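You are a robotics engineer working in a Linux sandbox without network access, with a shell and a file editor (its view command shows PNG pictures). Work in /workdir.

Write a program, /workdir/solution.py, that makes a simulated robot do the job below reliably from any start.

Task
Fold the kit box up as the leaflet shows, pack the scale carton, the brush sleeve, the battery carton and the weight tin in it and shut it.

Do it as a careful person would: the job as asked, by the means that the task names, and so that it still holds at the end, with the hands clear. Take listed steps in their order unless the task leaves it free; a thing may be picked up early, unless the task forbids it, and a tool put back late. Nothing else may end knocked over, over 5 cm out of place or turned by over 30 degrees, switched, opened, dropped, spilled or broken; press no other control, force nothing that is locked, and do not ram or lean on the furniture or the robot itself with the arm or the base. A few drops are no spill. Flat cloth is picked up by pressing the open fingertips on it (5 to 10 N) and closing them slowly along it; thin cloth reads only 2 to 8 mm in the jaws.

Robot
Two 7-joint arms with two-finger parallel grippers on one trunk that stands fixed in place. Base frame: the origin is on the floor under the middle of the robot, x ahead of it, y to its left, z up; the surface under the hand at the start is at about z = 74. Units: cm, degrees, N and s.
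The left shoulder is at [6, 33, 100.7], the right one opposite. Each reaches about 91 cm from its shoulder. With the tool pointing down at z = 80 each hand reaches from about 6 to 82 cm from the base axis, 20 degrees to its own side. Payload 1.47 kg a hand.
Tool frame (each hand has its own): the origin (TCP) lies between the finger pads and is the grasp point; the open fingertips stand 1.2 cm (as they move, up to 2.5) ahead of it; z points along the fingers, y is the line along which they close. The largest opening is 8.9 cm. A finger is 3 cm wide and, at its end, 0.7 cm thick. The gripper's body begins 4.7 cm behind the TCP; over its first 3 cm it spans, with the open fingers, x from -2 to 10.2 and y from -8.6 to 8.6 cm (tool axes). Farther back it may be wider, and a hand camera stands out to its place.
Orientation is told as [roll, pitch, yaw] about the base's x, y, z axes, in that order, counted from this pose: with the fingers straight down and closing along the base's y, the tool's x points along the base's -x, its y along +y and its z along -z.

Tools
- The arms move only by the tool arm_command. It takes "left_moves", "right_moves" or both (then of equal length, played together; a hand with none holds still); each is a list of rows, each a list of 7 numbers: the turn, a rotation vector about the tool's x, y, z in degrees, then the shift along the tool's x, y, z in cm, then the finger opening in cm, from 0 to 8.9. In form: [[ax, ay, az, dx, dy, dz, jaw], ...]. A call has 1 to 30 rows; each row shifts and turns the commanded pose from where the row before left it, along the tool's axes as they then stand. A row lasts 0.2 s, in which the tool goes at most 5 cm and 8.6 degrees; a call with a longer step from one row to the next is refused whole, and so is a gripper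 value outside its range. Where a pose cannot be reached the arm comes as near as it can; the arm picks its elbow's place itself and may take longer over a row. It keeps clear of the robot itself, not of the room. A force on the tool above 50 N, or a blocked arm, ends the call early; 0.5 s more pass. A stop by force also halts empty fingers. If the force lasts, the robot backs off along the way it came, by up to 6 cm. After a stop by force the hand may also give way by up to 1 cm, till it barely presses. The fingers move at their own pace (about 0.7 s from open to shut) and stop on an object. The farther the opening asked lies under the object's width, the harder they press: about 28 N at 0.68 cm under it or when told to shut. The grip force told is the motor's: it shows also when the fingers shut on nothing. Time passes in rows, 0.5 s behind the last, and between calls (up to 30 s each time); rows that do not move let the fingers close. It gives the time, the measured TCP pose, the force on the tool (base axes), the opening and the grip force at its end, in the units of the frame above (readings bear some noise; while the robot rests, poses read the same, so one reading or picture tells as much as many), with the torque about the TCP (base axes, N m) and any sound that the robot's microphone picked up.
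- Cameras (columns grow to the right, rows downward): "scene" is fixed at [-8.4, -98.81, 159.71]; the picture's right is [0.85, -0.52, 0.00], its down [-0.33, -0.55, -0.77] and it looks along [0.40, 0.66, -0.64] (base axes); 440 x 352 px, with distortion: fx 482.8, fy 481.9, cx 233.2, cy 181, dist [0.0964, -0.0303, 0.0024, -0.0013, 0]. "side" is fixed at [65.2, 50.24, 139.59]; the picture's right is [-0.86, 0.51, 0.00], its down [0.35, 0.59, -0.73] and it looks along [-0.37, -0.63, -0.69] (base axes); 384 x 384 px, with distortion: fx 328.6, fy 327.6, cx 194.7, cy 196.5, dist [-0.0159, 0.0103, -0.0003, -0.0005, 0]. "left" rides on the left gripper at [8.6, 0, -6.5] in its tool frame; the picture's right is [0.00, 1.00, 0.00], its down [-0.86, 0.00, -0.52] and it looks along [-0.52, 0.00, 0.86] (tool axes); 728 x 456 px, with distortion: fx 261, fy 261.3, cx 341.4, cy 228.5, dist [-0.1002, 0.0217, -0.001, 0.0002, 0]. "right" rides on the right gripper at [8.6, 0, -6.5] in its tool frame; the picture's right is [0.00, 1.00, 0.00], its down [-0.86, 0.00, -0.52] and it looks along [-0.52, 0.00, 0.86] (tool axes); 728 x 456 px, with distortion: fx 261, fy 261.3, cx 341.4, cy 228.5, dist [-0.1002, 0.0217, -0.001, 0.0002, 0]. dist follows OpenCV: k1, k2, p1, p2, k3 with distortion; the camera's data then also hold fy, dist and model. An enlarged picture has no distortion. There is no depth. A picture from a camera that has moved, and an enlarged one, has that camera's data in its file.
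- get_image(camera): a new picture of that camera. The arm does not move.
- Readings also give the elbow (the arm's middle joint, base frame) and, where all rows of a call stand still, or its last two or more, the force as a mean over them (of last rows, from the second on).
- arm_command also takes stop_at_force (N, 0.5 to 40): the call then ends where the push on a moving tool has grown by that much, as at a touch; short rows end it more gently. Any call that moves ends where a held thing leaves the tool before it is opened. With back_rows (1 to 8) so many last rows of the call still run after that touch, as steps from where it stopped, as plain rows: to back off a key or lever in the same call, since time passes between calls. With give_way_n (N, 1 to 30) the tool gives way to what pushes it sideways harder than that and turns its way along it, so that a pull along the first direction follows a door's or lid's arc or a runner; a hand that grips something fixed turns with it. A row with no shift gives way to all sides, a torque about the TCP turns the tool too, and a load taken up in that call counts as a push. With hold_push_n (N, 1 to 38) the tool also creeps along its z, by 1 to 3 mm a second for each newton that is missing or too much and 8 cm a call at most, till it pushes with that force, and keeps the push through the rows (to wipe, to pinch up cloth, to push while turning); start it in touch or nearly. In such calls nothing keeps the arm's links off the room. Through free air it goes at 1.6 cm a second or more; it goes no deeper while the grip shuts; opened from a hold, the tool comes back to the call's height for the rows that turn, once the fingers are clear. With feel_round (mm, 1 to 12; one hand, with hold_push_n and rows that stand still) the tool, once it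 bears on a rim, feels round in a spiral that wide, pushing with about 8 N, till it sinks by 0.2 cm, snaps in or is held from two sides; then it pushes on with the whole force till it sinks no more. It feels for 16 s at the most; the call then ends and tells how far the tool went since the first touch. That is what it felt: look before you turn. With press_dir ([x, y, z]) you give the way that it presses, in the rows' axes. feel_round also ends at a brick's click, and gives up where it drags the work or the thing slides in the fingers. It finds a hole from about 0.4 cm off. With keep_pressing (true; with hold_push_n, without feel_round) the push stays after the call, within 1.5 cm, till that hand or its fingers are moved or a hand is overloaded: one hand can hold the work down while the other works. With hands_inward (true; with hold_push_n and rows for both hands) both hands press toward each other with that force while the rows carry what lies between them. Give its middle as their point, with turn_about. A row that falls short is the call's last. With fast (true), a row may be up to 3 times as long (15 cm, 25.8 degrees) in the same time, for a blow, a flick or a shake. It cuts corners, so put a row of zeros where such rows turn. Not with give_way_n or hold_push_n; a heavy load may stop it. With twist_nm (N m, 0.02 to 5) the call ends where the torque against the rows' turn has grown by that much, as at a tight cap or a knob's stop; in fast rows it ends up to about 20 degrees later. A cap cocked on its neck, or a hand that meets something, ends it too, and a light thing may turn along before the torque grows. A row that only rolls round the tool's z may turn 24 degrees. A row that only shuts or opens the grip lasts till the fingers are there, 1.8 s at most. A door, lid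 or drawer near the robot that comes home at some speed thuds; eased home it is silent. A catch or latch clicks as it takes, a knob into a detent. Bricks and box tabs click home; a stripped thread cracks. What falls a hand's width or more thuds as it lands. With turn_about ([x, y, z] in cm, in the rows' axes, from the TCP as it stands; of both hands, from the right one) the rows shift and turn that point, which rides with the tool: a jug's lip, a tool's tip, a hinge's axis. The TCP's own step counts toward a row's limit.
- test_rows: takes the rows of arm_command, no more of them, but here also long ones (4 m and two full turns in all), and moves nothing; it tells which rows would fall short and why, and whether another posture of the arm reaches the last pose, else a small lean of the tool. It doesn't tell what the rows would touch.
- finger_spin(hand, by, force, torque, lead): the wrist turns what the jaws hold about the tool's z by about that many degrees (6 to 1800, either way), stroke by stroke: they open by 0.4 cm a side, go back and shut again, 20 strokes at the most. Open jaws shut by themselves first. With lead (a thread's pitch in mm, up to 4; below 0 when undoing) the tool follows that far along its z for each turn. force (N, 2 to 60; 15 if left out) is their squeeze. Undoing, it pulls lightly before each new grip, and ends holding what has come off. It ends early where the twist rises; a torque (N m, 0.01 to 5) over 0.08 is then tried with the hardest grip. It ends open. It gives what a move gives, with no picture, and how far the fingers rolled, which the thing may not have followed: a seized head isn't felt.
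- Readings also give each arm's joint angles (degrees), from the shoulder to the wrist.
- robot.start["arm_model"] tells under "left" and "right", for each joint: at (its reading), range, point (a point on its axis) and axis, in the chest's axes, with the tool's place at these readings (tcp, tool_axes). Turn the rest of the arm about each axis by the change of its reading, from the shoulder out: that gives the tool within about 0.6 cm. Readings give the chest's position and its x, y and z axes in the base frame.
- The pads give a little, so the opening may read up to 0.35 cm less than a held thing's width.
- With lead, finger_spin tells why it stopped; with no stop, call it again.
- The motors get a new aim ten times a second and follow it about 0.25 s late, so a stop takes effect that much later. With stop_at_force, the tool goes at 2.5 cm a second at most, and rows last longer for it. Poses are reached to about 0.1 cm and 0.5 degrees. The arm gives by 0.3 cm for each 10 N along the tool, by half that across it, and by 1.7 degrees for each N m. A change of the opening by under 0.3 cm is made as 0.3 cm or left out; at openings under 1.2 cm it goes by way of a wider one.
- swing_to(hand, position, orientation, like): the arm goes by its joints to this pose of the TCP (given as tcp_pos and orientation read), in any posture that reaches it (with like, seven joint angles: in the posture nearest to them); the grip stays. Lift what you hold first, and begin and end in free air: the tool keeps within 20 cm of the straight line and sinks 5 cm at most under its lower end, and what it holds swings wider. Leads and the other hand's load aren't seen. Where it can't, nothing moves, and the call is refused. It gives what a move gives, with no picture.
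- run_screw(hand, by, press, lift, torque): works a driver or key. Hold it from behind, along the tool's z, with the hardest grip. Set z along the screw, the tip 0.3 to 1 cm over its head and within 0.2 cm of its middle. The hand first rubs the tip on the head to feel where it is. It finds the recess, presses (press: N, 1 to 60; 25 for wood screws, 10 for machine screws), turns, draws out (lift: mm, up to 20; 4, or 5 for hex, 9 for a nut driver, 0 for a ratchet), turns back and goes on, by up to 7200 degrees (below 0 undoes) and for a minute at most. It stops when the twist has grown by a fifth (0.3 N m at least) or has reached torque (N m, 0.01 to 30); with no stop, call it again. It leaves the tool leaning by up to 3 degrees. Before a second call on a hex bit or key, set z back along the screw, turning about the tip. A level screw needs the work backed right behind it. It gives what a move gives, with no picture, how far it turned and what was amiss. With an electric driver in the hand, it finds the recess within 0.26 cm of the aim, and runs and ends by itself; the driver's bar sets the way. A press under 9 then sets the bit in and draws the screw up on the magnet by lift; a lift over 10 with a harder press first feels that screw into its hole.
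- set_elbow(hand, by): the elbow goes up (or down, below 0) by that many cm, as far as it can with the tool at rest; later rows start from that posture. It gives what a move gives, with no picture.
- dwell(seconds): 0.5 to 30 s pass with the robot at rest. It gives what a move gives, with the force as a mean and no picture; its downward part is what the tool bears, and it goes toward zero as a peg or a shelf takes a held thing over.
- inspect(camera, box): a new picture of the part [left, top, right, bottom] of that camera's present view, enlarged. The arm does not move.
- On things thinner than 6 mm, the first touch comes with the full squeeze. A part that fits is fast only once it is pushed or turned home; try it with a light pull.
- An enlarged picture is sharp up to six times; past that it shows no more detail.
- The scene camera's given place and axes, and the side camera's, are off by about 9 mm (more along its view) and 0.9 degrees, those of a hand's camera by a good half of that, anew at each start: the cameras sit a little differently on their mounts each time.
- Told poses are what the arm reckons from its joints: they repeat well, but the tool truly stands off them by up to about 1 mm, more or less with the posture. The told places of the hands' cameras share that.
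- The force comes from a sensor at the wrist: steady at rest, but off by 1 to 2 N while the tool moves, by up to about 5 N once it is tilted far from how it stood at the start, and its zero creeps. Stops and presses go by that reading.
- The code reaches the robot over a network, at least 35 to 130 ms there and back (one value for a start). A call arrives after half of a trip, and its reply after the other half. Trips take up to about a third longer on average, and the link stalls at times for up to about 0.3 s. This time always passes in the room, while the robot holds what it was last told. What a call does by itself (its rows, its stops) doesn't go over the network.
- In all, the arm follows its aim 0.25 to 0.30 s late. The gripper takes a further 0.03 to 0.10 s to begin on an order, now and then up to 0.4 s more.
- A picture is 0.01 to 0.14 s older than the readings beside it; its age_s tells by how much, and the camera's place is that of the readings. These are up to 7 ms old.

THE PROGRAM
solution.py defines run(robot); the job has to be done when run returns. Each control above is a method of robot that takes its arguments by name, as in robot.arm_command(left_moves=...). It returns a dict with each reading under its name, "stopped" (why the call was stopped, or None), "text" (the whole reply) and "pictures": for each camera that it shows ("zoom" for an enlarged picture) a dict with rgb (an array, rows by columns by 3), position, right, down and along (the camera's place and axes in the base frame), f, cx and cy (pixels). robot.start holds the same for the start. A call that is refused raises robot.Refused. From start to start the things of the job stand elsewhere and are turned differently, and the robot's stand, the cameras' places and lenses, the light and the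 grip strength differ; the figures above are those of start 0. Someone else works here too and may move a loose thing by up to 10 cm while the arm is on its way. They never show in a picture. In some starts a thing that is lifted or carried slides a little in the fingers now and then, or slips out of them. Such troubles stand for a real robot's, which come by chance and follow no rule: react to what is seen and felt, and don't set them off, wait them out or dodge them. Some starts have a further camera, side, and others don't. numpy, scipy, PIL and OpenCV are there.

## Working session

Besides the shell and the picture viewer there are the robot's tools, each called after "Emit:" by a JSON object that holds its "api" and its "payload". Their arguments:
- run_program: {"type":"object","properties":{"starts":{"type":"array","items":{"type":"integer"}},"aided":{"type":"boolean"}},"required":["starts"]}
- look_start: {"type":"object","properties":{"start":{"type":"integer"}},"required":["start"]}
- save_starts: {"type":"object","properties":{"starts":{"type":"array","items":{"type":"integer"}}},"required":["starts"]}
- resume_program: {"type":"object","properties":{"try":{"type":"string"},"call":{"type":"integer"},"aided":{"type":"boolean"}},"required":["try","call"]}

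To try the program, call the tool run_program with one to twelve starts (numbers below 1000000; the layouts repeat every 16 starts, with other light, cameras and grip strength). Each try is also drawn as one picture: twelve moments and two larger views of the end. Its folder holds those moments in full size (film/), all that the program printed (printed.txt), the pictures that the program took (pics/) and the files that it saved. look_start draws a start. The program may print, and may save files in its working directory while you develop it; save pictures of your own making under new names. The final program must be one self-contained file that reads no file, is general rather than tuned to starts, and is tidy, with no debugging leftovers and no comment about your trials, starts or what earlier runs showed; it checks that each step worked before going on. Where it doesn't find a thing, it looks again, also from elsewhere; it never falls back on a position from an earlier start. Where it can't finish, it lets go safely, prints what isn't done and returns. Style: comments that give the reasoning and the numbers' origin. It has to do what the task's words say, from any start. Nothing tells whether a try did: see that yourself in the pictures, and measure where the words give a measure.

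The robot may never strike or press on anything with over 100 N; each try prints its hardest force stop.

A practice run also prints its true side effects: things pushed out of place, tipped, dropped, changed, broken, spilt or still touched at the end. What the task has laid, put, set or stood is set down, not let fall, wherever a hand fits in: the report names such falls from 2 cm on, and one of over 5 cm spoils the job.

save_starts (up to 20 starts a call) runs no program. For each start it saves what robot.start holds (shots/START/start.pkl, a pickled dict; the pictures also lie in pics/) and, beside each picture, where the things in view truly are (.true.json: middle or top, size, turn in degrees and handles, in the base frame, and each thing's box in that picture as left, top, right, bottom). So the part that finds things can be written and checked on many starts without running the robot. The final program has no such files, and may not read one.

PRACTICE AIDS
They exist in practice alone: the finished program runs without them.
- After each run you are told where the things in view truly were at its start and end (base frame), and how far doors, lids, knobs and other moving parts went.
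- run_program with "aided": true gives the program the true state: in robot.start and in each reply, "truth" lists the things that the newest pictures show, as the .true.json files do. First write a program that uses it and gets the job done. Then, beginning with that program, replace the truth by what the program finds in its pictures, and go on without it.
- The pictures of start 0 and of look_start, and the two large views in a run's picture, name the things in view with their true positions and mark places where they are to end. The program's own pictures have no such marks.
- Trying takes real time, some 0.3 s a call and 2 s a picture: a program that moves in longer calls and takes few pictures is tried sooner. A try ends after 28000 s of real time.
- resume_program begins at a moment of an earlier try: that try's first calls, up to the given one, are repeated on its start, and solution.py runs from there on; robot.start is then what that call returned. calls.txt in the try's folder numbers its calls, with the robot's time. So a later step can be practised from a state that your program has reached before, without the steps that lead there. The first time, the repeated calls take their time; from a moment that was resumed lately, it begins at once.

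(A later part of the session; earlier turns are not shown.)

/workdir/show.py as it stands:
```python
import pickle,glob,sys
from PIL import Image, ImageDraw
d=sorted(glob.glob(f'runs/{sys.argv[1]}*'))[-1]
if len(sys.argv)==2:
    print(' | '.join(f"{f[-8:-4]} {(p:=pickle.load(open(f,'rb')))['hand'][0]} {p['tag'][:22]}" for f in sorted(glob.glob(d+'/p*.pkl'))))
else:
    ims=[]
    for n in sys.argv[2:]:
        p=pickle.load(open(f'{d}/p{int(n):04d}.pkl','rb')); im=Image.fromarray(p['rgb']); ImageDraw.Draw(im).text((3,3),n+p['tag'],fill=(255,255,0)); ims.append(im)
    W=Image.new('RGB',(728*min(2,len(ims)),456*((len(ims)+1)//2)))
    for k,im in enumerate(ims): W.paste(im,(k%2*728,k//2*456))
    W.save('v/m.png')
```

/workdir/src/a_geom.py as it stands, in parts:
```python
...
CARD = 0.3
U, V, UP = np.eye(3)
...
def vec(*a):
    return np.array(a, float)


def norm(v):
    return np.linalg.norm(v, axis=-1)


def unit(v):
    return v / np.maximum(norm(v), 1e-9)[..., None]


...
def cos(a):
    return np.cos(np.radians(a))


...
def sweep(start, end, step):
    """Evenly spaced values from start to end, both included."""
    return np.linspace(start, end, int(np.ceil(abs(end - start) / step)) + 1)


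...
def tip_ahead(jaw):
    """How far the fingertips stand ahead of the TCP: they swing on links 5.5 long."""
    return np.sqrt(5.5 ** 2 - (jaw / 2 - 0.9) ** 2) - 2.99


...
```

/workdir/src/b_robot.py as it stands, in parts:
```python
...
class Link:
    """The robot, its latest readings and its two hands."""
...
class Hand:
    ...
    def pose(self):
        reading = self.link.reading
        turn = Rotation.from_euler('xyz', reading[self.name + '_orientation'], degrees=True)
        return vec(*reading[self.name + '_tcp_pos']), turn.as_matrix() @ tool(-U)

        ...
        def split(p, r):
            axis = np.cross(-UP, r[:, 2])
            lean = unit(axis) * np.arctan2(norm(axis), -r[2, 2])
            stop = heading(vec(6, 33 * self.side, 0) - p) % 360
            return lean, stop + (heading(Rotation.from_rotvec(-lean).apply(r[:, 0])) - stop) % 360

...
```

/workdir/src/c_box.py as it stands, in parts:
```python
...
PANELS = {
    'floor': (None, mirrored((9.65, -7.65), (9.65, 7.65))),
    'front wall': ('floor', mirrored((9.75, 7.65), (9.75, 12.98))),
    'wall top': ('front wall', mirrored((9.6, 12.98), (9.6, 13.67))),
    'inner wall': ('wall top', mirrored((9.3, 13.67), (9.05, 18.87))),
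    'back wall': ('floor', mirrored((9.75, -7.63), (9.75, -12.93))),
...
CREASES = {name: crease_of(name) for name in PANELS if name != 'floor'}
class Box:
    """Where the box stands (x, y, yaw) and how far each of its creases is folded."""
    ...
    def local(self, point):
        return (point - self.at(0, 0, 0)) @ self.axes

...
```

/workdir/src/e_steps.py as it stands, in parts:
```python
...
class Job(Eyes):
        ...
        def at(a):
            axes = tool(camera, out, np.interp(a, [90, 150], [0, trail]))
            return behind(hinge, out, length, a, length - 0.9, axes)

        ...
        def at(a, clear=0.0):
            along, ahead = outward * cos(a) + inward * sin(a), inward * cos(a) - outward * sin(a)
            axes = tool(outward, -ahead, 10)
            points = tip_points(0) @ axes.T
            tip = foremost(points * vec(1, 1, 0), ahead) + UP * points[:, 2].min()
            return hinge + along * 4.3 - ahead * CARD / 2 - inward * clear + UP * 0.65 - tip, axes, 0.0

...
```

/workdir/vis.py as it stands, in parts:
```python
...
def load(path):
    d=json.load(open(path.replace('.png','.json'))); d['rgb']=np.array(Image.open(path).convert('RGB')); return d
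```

View /workdir/v/m.png

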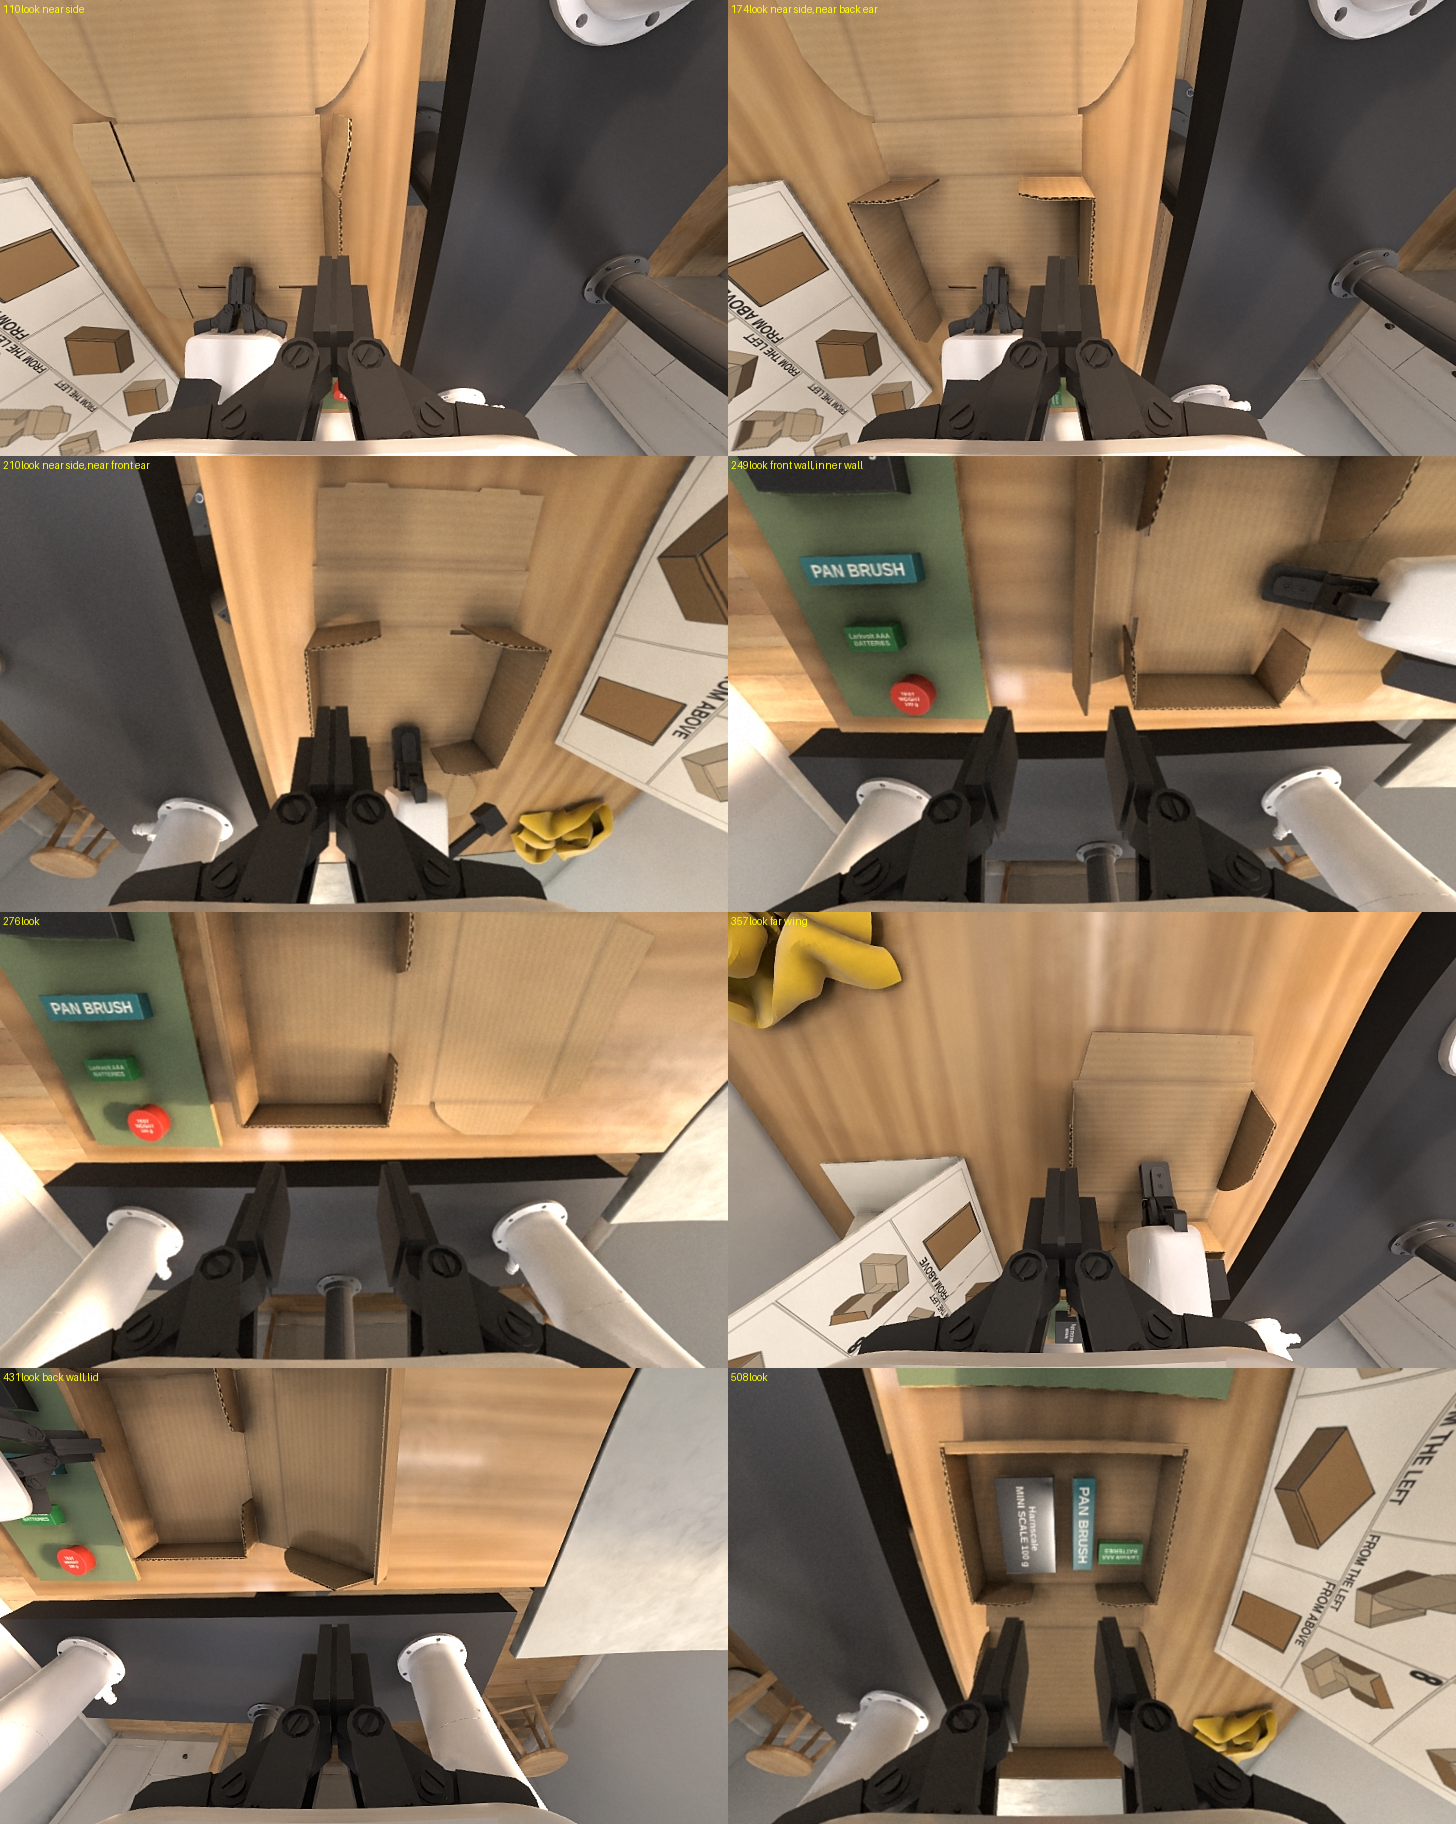

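```bash
cd /workdir && cat > src/d1_view.py <<'E'
# ---------------------------------------------------------------------------------- pictures

def hand_spheres(jaw):
    """A gripper as balls (x, y, z, radius) in tool axes: fingers, knuckles, body, then camera."""
    balls = [(0, jaw / 2 + 0.5, tip_ahead(jaw) - 1.3, 1.8), (0, jaw / 2 + 1, -1.5, 1.9),
             (0, 3.3 + 0.3 * jaw, -3.7, 2.4), (0, 2.5, -7, 3.4), (0, 2, -12, 4.2)]
    return np.array(balls + [(x, -y, z, r) for x, y, z, r in balls]
                    + [(0, 0, -17, 5), (0, 0, -23, 5.5), (-4.5, 0, -10, 2.7), (9.4, 0, -8.2, 2.6)])


class View:
    """One picture of a hand's camera, with the hands that may hide something in it."""
    OFFSETS = np.arange(-60, 61) * 0.05     # cm across a line at which its surroundings are read

    def __init__(self, picture, hand):
        self.picture, self.hand, self.rgb = picture, hand, picture['rgb']
        # Logarithms make contrasts independent of the light, and blue survives overexposure.
        self.log = np.log(self.rgb.astype(np.float32) + 10)
        self.grey = self.log.mean(2)
        balls = []
        for each in (hand.link.left, hand.link.right):
            own = hand_spheres(each.width)[:-1 if each is hand else None]
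            balls.append(np.c_[each.pose[0] + own[:, :3] @ each.pose[1].T, own[:, 3]])
        self.balls = np.vstack(balls)
        self.correct(hand.mount)

    def correct(self, mount):
        axes = np.array([self.picture[key] for key in ('right', 'down', 'along')]).T
        self.eye = vec(*self.picture['position']) + axes @ mount[:3]
        self.axes = axes @ Rotation.from_rotvec(mount[3:], degrees=True).as_matrix()

    def project(self, points):
        lens, d = self.picture, (points - self.eye) @ self.axes
        x, y = (d[..., i] / np.maximum(d[..., 2], 1e-3) for i in (0, 1))
        k1, k2, p1, p2, k3 = lens.get('dist', [0] * 5)
        r2 = np.minimum(x * x + y * y, 9)
        gain = 1 + r2 * (k1 + r2 * (k2 + r2 * k3))
        return np.stack([lens['f'] * (x * gain + 2 * p1 * x * y + p2 * (r2 + 2 * x * x)) + lens['cx'],
                         lens.get('fy', lens['f']) * (y * gain + p1 * (r2 + 2 * y * y) + 2 * p2 * x * y)
                         + lens['cy']], -1)

    def sample(self, image, points):
        """An image's values at a 2-D array of points."""
        pixels = self.project(points).astype(np.float32)
        return cv2.remap(image, pixels, None, cv2.INTER_LINEAR, borderMode=cv2.BORDER_REPLICATE)

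    def shows(self, points):
        """Which points lie inside the picture and behind no hand."""
        pixels = self.project(points)
        seen = ((pixels > 4) & (pixels < vec(*self.grey.shape[::-1]) - 5)).all(-1)
        way, far = unit(points - self.eye), norm(points - self.eye)
        for *centre, radius in self.balls:
            along = way @ (centre - self.eye)
            seen &= (along < 0) | (along > far) | (norm(centre - self.eye) ** 2 - along ** 2 > radius ** 2)
        return seen

    def evidence(self, points, runs, dark):
        """For short pieces of line: the direction across each, and how much the picture looks like
        that line (below 1, about 0 by chance) at each offset. Flat creases and slots are dark
        lines; any other edge shows as a change of brightness."""
        across = unit(np.cross(runs, points - self.eye))
        strips = (points[:, None, None] + across[:, None, None] * self.OFFSETS[:, None, None]
                  + runs[:, None, None] * np.linspace(-0.45, 0.45, 8)[:, None])
        profile = self.sample(self.grey, strips.reshape(len(points), -1, 3))
        profile = profile.reshape(len(points), -1, 8).mean(2)
        soft = gaussian_filter1d(profile, 1.6, axis=1)
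        line = np.maximum(np.minimum(np.roll(soft, 8, 1), np.roll(soft, -8, 1)) - soft, 0)
        edge = 6 * gaussian_filter1d(np.abs(gaussian_filter1d(profile, 1.0, axis=1, order=1)), 2.5, axis=1)
        strength = np.where(dark[:, None], line / (line + 0.04), edge / (edge + 0.12))
        return across, strength - gaussian_filter1d(strength, 14, axis=1)


# ------------------------------------------------------------------------------ seeing the box

def pieces(start, end):
    """A line cut into pieces of about 2 cm: their middles and their runs."""
    count = max(1, round(norm(end - start) / 2))
    return [(start + (end - start) * (k + 0.5) / count, (end - start) / count) for k in range(count)]


def panel_lines(name):
    """A panel's pieces of line as middles, runs, and kinds: cut edge, crease or slot."""
    corners = [vec(*corner, CARD / 2) for corner in PANELS[name][1]]
    if name == 'floor':
        lines = [(vec(s * 3.45, 7.05, CARD), vec(s * 7, 7.05, CARD), 'slot') for s in (-1, 1)]
    else:
        lines = [(corners[-1], corners[0], 'crease')]
        joints = [CREASES[child][0] for child in CREASES if PANELS[child][0] == name]
        lines += [(a, b, 'cut') for a, b in zip(corners, corners[1:]) if norm(b - a) > 1
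                  and not any(norm((a + b) / 2 - joint) < 0.5 for joint in joints)]
    return [np.array(column) for column in zip(*[
        (*piece, kind) for a, b, kind in lines for piece in pieces(a, b)])]


LINES = {name: panel_lines(name) for name in PANELS}


def box_lines(box, view, names=PANELS, changed={}):
    """The pieces of line of these panels that the view should show: middles, runs, and which of
    them are dark lines."""
    eye = box.local(view.eye)
    folded = {name: box.folded(name, changed) for name in PANELS}
    found = []
    for name in names:
        middles, runs, kinds = LINES[name]
        turn, shift = folded[name]
        middles, dark = middles @ turn.T + shift, kinds == 'slot'
        if name != 'floor':
            # A crease shows at the card's surface: inside the fold or outside, as the eye stands.
            crease = kinds == 'crease'
            faces = np.array([turn[:, 2], folded[PANELS[name][0]][0][:, 2]])
            inside = (faces @ (eye - middles[0]) > 0).all()
            middles[crease] += (1 if inside else -1) * CARD / 2 * faces.sum(0) / max(1 + faces[0] @ faces[1], 0.7)
            dark |= crease & (faces[0] @ faces[1] > cos(15))
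        found.append((middles, runs @ turn.T, dark))
    middles, runs, dark = map(np.concatenate, zip(*found))
    seen = view.shows(box.at(middles)) & (norm(np.cross(unit(runs), unit(middles - eye))) > 0.35)
    for name, (turn, shift) in folded.items():
        start, end = (eye - shift) @ turn, (middles - shift) @ turn
        part = (CARD / 2 - start[2]) / np.where(np.abs(end[:, 2] - start[2]) < 1e-6, 1e-6, end[:, 2] - start[2])
        hit = (start + (end - start) * part[:, None])[:, None, :2] - PANELS[name][1]
        sides = np.roll(PANELS[name][1], -1, 0) - PANELS[name][1]
        turning = np.sign(sides[:, 0] * hit[..., 1] - sides[:, 1] * hit[..., 0])
        seen &= ~((np.abs(turning.sum(1)) == len(sides)) & (part > 0) & ((1 - part) * norm(end - start) > 0.7))
    return box.at(middles[seen]), runs[seen] @ box.axes.T, dark[seen]


def search_blank(view):
    """Find the flat blank anywhere on the table by its creases and slots: (score, pose)."""
    scale = 4       # pixels a cm
    masks = np.zeros((2, 32 * scale, 46 * scale), np.float32)
    for middles, runs, kinds in LINES.values():
        for middle, run in zip(middles[kinds != 'cut'], runs[kinds != 'cut']):
            ends = [tuple(int(round(x)) for x in ((middle + k * run)[1::-1] + (30, 16)) * scale) for k in (-0.5, 0.5)]
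            cv2.line(masks[int(abs(run[1]) > abs(run[0]))], *ends, 1)
    u, v = np.meshgrid(np.arange(-36, 36, 1 / scale), np.arange(-52, 38, 1 / scale), indexing='ij')
    best = 0, None
    for yaw in sweep(-51, 51, 1.5):
        points = Box((43, -16, yaw)).at(np.stack([u, v, np.full_like(u, CARD)], -1))
        grey, score = view.sample(view.grey, points), 0
        for k in (0, 1):
            soft = gaussian_filter1d(gaussian_filter1d(grey, 0.6 * scale, axis=k), 0.15 * scale, axis=1 - k)
            line = np.minimum(np.roll(soft, 2, 1 - k), np.roll(soft, -2, 1 - k)) - soft
            score = score + cv2.matchTemplate(np.clip(line / 0.03, 0, 1), masks[k], cv2.TM_CCORR)
        i, j = np.unravel_index(score.argmax(), score.shape)
        if score[i, j] / masks.sum() > best[0]:
            best = score[i, j] / masks.sum(), (*points[i + 16 * scale, j + 30 * scale, :2], yaw)
    return best


def calibrate(box, views, hands):
    """Fit the flat blank's pose and the errors of both cameras' mounts to several views. The errors
    turn with the hand while the blank stays, which tells them apart."""
    def apply(x):
        box.pose = x[:3].copy()
        for hand, mount in zip(hands, x[3:].reshape(-1, 6)):
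            hand.mount = mount.copy()
        for view in views:
            view.correct(view.hand.mount)

    x = np.r_[box.pose, np.zeros(12)]
    for window in (1.2, 0.6, 0.3):
        apply(x)
        marks = []
        for view in views:
            points, runs, dark = box_lines(box, view)
            points, runs = points[dark], runs[dark]
            across, table = view.evidence(points, runs, dark[dark])
            table[:, np.abs(View.OFFSETS) > window] = 0
            found = view.project(points + across * View.OFFSETS[table.argmax(1), None])
            run = unit(view.project(points + runs / 10) - view.project(points))
            normal = run[:, ::-1] * (1, -1) * norm(points - view.eye)[:, None] / view.picture['f']
            good = table.max(1) > 0.15
            marks.append((box.local(points[good]), found[good], normal[good]))

        def misses(x):
            apply(x)
            # Lines are found to about 0.06 cm; mounts are off by less than 0.8 cm and degrees.
            return np.concatenate([((view.project(box.at(points)) - found) * normal).sum(1) / 0.06
                                   for view, (points, found, normal) in zip(views, marks)] + [x[3:] / 0.8])

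        x = least_squares(misses, x, loss='cauchy', f_scale=1 + 2 * window).x
    apply(x)


def fit_pose(box, view, reach):
    """Move the box by up to reach cm to where its lines fit the view best; give the mean evidence."""
    points, runs, dark = box_lines(box, view)
    if len(points) < 10:
        return 0.0
    across, table = view.evidence(points, runs, dark)
    arm = points - box.at(0, 0, 0)
    effect = np.c_[across[:, :2], (np.cross(UP, arm) * across).sum(1) * np.radians(1)]
    change = np.zeros(3)
    for span in (reach, 0.2):
        steps = np.linspace(-span, span, 17)
        tries = change + np.stack(np.meshgrid(steps, steps, steps * 3), -1).reshape(-1, 3)
        index = np.rint(tries @ effect.T / 0.05).astype(int).clip(-50, 50) + 60
        scores = table[np.arange(len(points)), index].mean(1)
        change = tries[scores.argmax()]
    box.pose = box.pose + change
    return scores.max()


def fit_angle(box, view, name, low, high):
    """Set a crease to the angle at which the panels that hang on it fit the view best."""
    moved = [name]
    for other, (parent, _) in PANELS.items():
        if parent in moved:
            moved.append(other)
    angles, scores = sweep(low, high, 1), []
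    for angle in angles:
        points, runs, dark = box_lines(box, view, moved, {name: angle})
        scores.append(view.evidence(points, runs, dark)[1][:, 60].sum() if len(points) else 0)
    box.angles[name] = angles[np.argmax(scores)]
    return max(scores)


E
git init -q 2>/dev/null; mv src/d_eyes.py src/d2_eyes.py
cat > off.py <<'E'
# offline harness
import pickle,glob,sys,time,types
src=''.join(open(f).read() for f in sorted(glob.glob('/workdir/src/*.py')))
exec(compile(src,'src','exec'))
from PIL import Image
np.set_printoptions(precision=2,suppress=True,linewidth=200)
NAMES = {'near side': 'right side', 'far side': 'left side', 'near wing': 'right lid wing', 'far wing': 'left lid wing', 'flap': 'lid flap',
         'near front ear': 'right front ear', 'far front ear': 'left front ear', 'near back ear': 'right back ear', 'far back ear': 'left back ear'}
def tpose(p): t=p['truth']['kit box']; return vec(*t['centre'][:2],(t['yaw']+360)%360-180)
def tang(p): return {n:p['truth']['kit box '+NAMES.get(n,n)]['now'] for n in CREASES if 'kit box '+NAMES.get(n,n) in p['truth']}
class Run:
    def __init__(s,name):
        s.d=sorted(glob.glob(f'/workdir/runs/{name}*'))[-1]; s.ps={int(f[-8:-4]):pickle.load(open(f,'rb')) for f in sorted(glob.glob(s.d+'/p*.pkl'))}
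        s.link=Link(types.SimpleNamespace(start=next(iter(s.ps.values()))['read']))
    def view(s,n):
        p=s.ps[n]; s.link.reading=p['read']; return View(p,getattr(s.link,p['hand']))
    def calib(s):
        ns=[n for n,p in s.ps.items() if p['tag']=='survey'][:6]
        if not ns:
            for p in s.ps.values(): getattr(s.link,p['hand']).mount=p['mount']
            return
        vs=[s.view(n) for n in ns]; sc,pose=search_blank(vs[1]); b=Box(pose); calibrate(b,vs,(s.link.left,s.link.right)); s.survey=vs; s.box=b
        return round(float(sc),2),b.pose-tpose(s.ps[ns[0]])
def draw(box,w):
    im=cv2.resize(w.rgb,None,fx=2,fy=2,interpolation=cv2.INTER_CUBIC); P,T,D=box_lines(box,w)
    for p,t,d in zip(P,T,D):
        a,b=[tuple(np.rint((w.project(p+k*t)*2+0.5)*16).astype(int).tolist()) for k in(-.3,.3)]; cv2.line(im,a,b,(0,0,255) if d else (0,255,0),1,cv2.LINE_AA,4)
    return im
E
cat > t5.py <<'E'
from off import *
rng=np.random.default_rng(0)
for name in sys.argv[1:]:
    r=Run(name); print(name,r.calib(),r.link.left.mount,r.link.right.mount)
    for n,p in r.ps.items():
        if not p['tag'].startswith('look'): continue
        w=r.view(n); b=Box(tpose(p)+rng.uniform(-1,1,3)*[.8,.8,2]); b.angles.update(p['state'][1]); ta=tang(p); t0=time.time()
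        scan=[k for k in p['tag'][5:].split(',') if k]
        s=fit_pose(b,w,1.5); out=''
        for k in scan:
            sc=fit_angle(b,w,k,max(-3,ta[k]-27),ta[k]+22)
        s2=fit_pose(b,w,0.5)
        for k in scan:
            sc=fit_angle(b,w,k,b.angles[k]-4,b.angles[k]+4); out+=f' {k} {ta[k]:.0f}{b.angles[k]-ta[k]:+.0f} ({sc:.1f})'
        print(n,p['hand'][0],len(box_lines(b,w)[0]),f'{s:.2f} {s2:.2f}',b.pose-tpose(p),out)
E
time python3 t5.py 059_start22
```

```text
059_start22 (0.68, array([ 0.11, -0.11,  0.03])) [ 0.34  0.97  0.68 -0.26  0.92  0.32] [ 0.34  0.44  0.26 -0.03  0.19  0.98]
39 r 130 0.33 0.34 [ 0.07 -0.07 -0.52] 
52 r 130 0.31 0.35 [ 0.14 -0.16 -0.52] 
65 r 130 0.34 0.35 [ 0.03 -0.12 -0.39] 
75 r 105 0.36 0.37 [ 0.06 -0.17 -0.53] 
87 r 123 0.35 0.36 [ 0.08 -0.18 -0.36]  near side 15-0 (10.9)
99 r 123 0.28 0.36 [ 0.07 -0.17 -0.36]  near side 31+2 (10.1)
110 r 101 0.30 0.35 [ 0.08 -0.22 -0.27]  near side 72+15 (4.5)
113 r 104 0.31 0.34 [ 0.12 -0.13 -0.35] 
125 r 120 0.33 0.36 [ 0.07 -0.12 -0.19]  far side 15-2 (11.3)
137 r 120 0.28 0.34 [ 0.07 -0.05 -0.26]  far side 32+3 (9.9)
148 r 97 0.28 0.31 [ 0.06 -0.02 -0.37]  far side 84+1 (1.7)
151 r 100 0.28 0.29 [ 0.07 -0.07 -0.27]  far side 84+1 (2.3)
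161 r 101 0.27 0.30 [ 0.05 -0.05 -0.33]  far side 80+0 (2.9) far back ear 85+2 (1.5)
164 r 102 0.30 0.31 [-0.03 -0.11 -0.15]  near side 72+0 (5.0)
174 r 99 0.28 0.31 [-0.04 -0.16 -0.21]  near side 82+0 (4.2) near back ear 87+1 (2.4)
187 l 113 0.24 0.24 [ 0.04 -0.14  0.34]  far side 80-1 (3.4)
197 l 107 0.23 0.25 [ 0.06 -0.14  0.02]  far side 81-1 (2.9) far front ear 83-2 (1.4)
200 l 111 0.25 0.26 [ 0.16 -0.2   0.03]  near side 82-4 (4.4)
210 l 104 0.23 0.26 [ 0.11 -0.21  0.21]  near side 84+2 (3.9) near front ear 81+0 (3.1)
222 l 111 0.27 0.27 [-0.19 -0.17 -0.25]  front wall -0+1 (11.8)
234 l 107 0.20 0.24 [-0.19 -0.23 -0.29]  front wall 22-1 (8.3)
249 l 102 0.19 0.23 [-0.07 -0.21 -0.29]  front wall 28-5 (5.9) inner wall 65+11 (4.2)
276 l 118 0.21 0.23 [ 0.06 -0.26 -0.28] 
284 r 57 0.32 0.31 [ 0.07 -0.19 -0.05] 
296 r 109 0.26 0.27 [ 0.09 -0.19 -0.45]  near wing 14-1 (5.9)
308 r 108 0.27 0.28 [ 0.13 -0.18 -0.34]  near wing 30-2 (4.6)
319 r 56 0.28 0.31 [ 0.01 -0.23  0.32]  near wing 88-2 (3.4)
322 r 58 0.32 0.33 [ 0.18 -0.12  0.02] 
334 r 81 0.28 0.31 [ 0.16 -0.11 -0.28]  far wing 12+1 (6.0)
346 r 81 0.28 0.30 [ 0.18 -0.12 -0.36]  far wing 29-15 (5.0)
357 r 55 0.26 0.30 [ 0.11 -0.09 -0.07]  far wing 87+2 (2.4)
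360 r 55 0.31 0.31 [ 0.08 -0.24 -0.08] 
372 r 55 0.32 0.33 [ 0.15 -0.21 -0.47]  flap 14-22 (5.4)
384 r 55 0.28 0.31 [ 0.07 -0.13 -0.43]  flap 30+0 (4.8)
395 r 53 0.22 0.29 [ 0.12 -0.15 -0.45]  flap 71+1 (2.8)
403 l 113 0.21 0.21 [ 0.17 -0.12 -0.49] 
411 r 108 0.28 0.29 [ 0.1  -0.19 -0.82]  flap 71+0 (5.8)
431 r 138 0.13 0.16 [-0.02 -0.21 -0.77]  back wall -0+13 (6.3) lid 8+22 (3.0)
439 l 119 0.17 0.18 [ 0.18 -0.09 -0.83] 
462 l 119 0.17 0.16 [ 0.13 -0.22 -0.12] 
485 l 94 0.21 0.22 [ 0.15 -0.14 -0.31] 
508 l 94 0.22 0.22 [ 0.17 -0.09 -0.43] 
544 l 115 0.19 0.20 [ 0.17 -0.14 -0.75] 
552 r 131 0.23 0.24 [ 0.12 -0.19 -0.91] 
572 r 41 0.09 0.20 [-0.87  0.58  0.13]  back wall 88+6 (7.0) lid 93-18 (6.9)
575 r 69 0.20 0.21 [ 0.07 -0.   -0.39] 
real	0m9.267s
user	0m14.442s
sys	0m0.365s
```

```bash
cd /workdir && python3 show.py 059_start22 442 447 452 493 534 575
```

```text
(no output)
```

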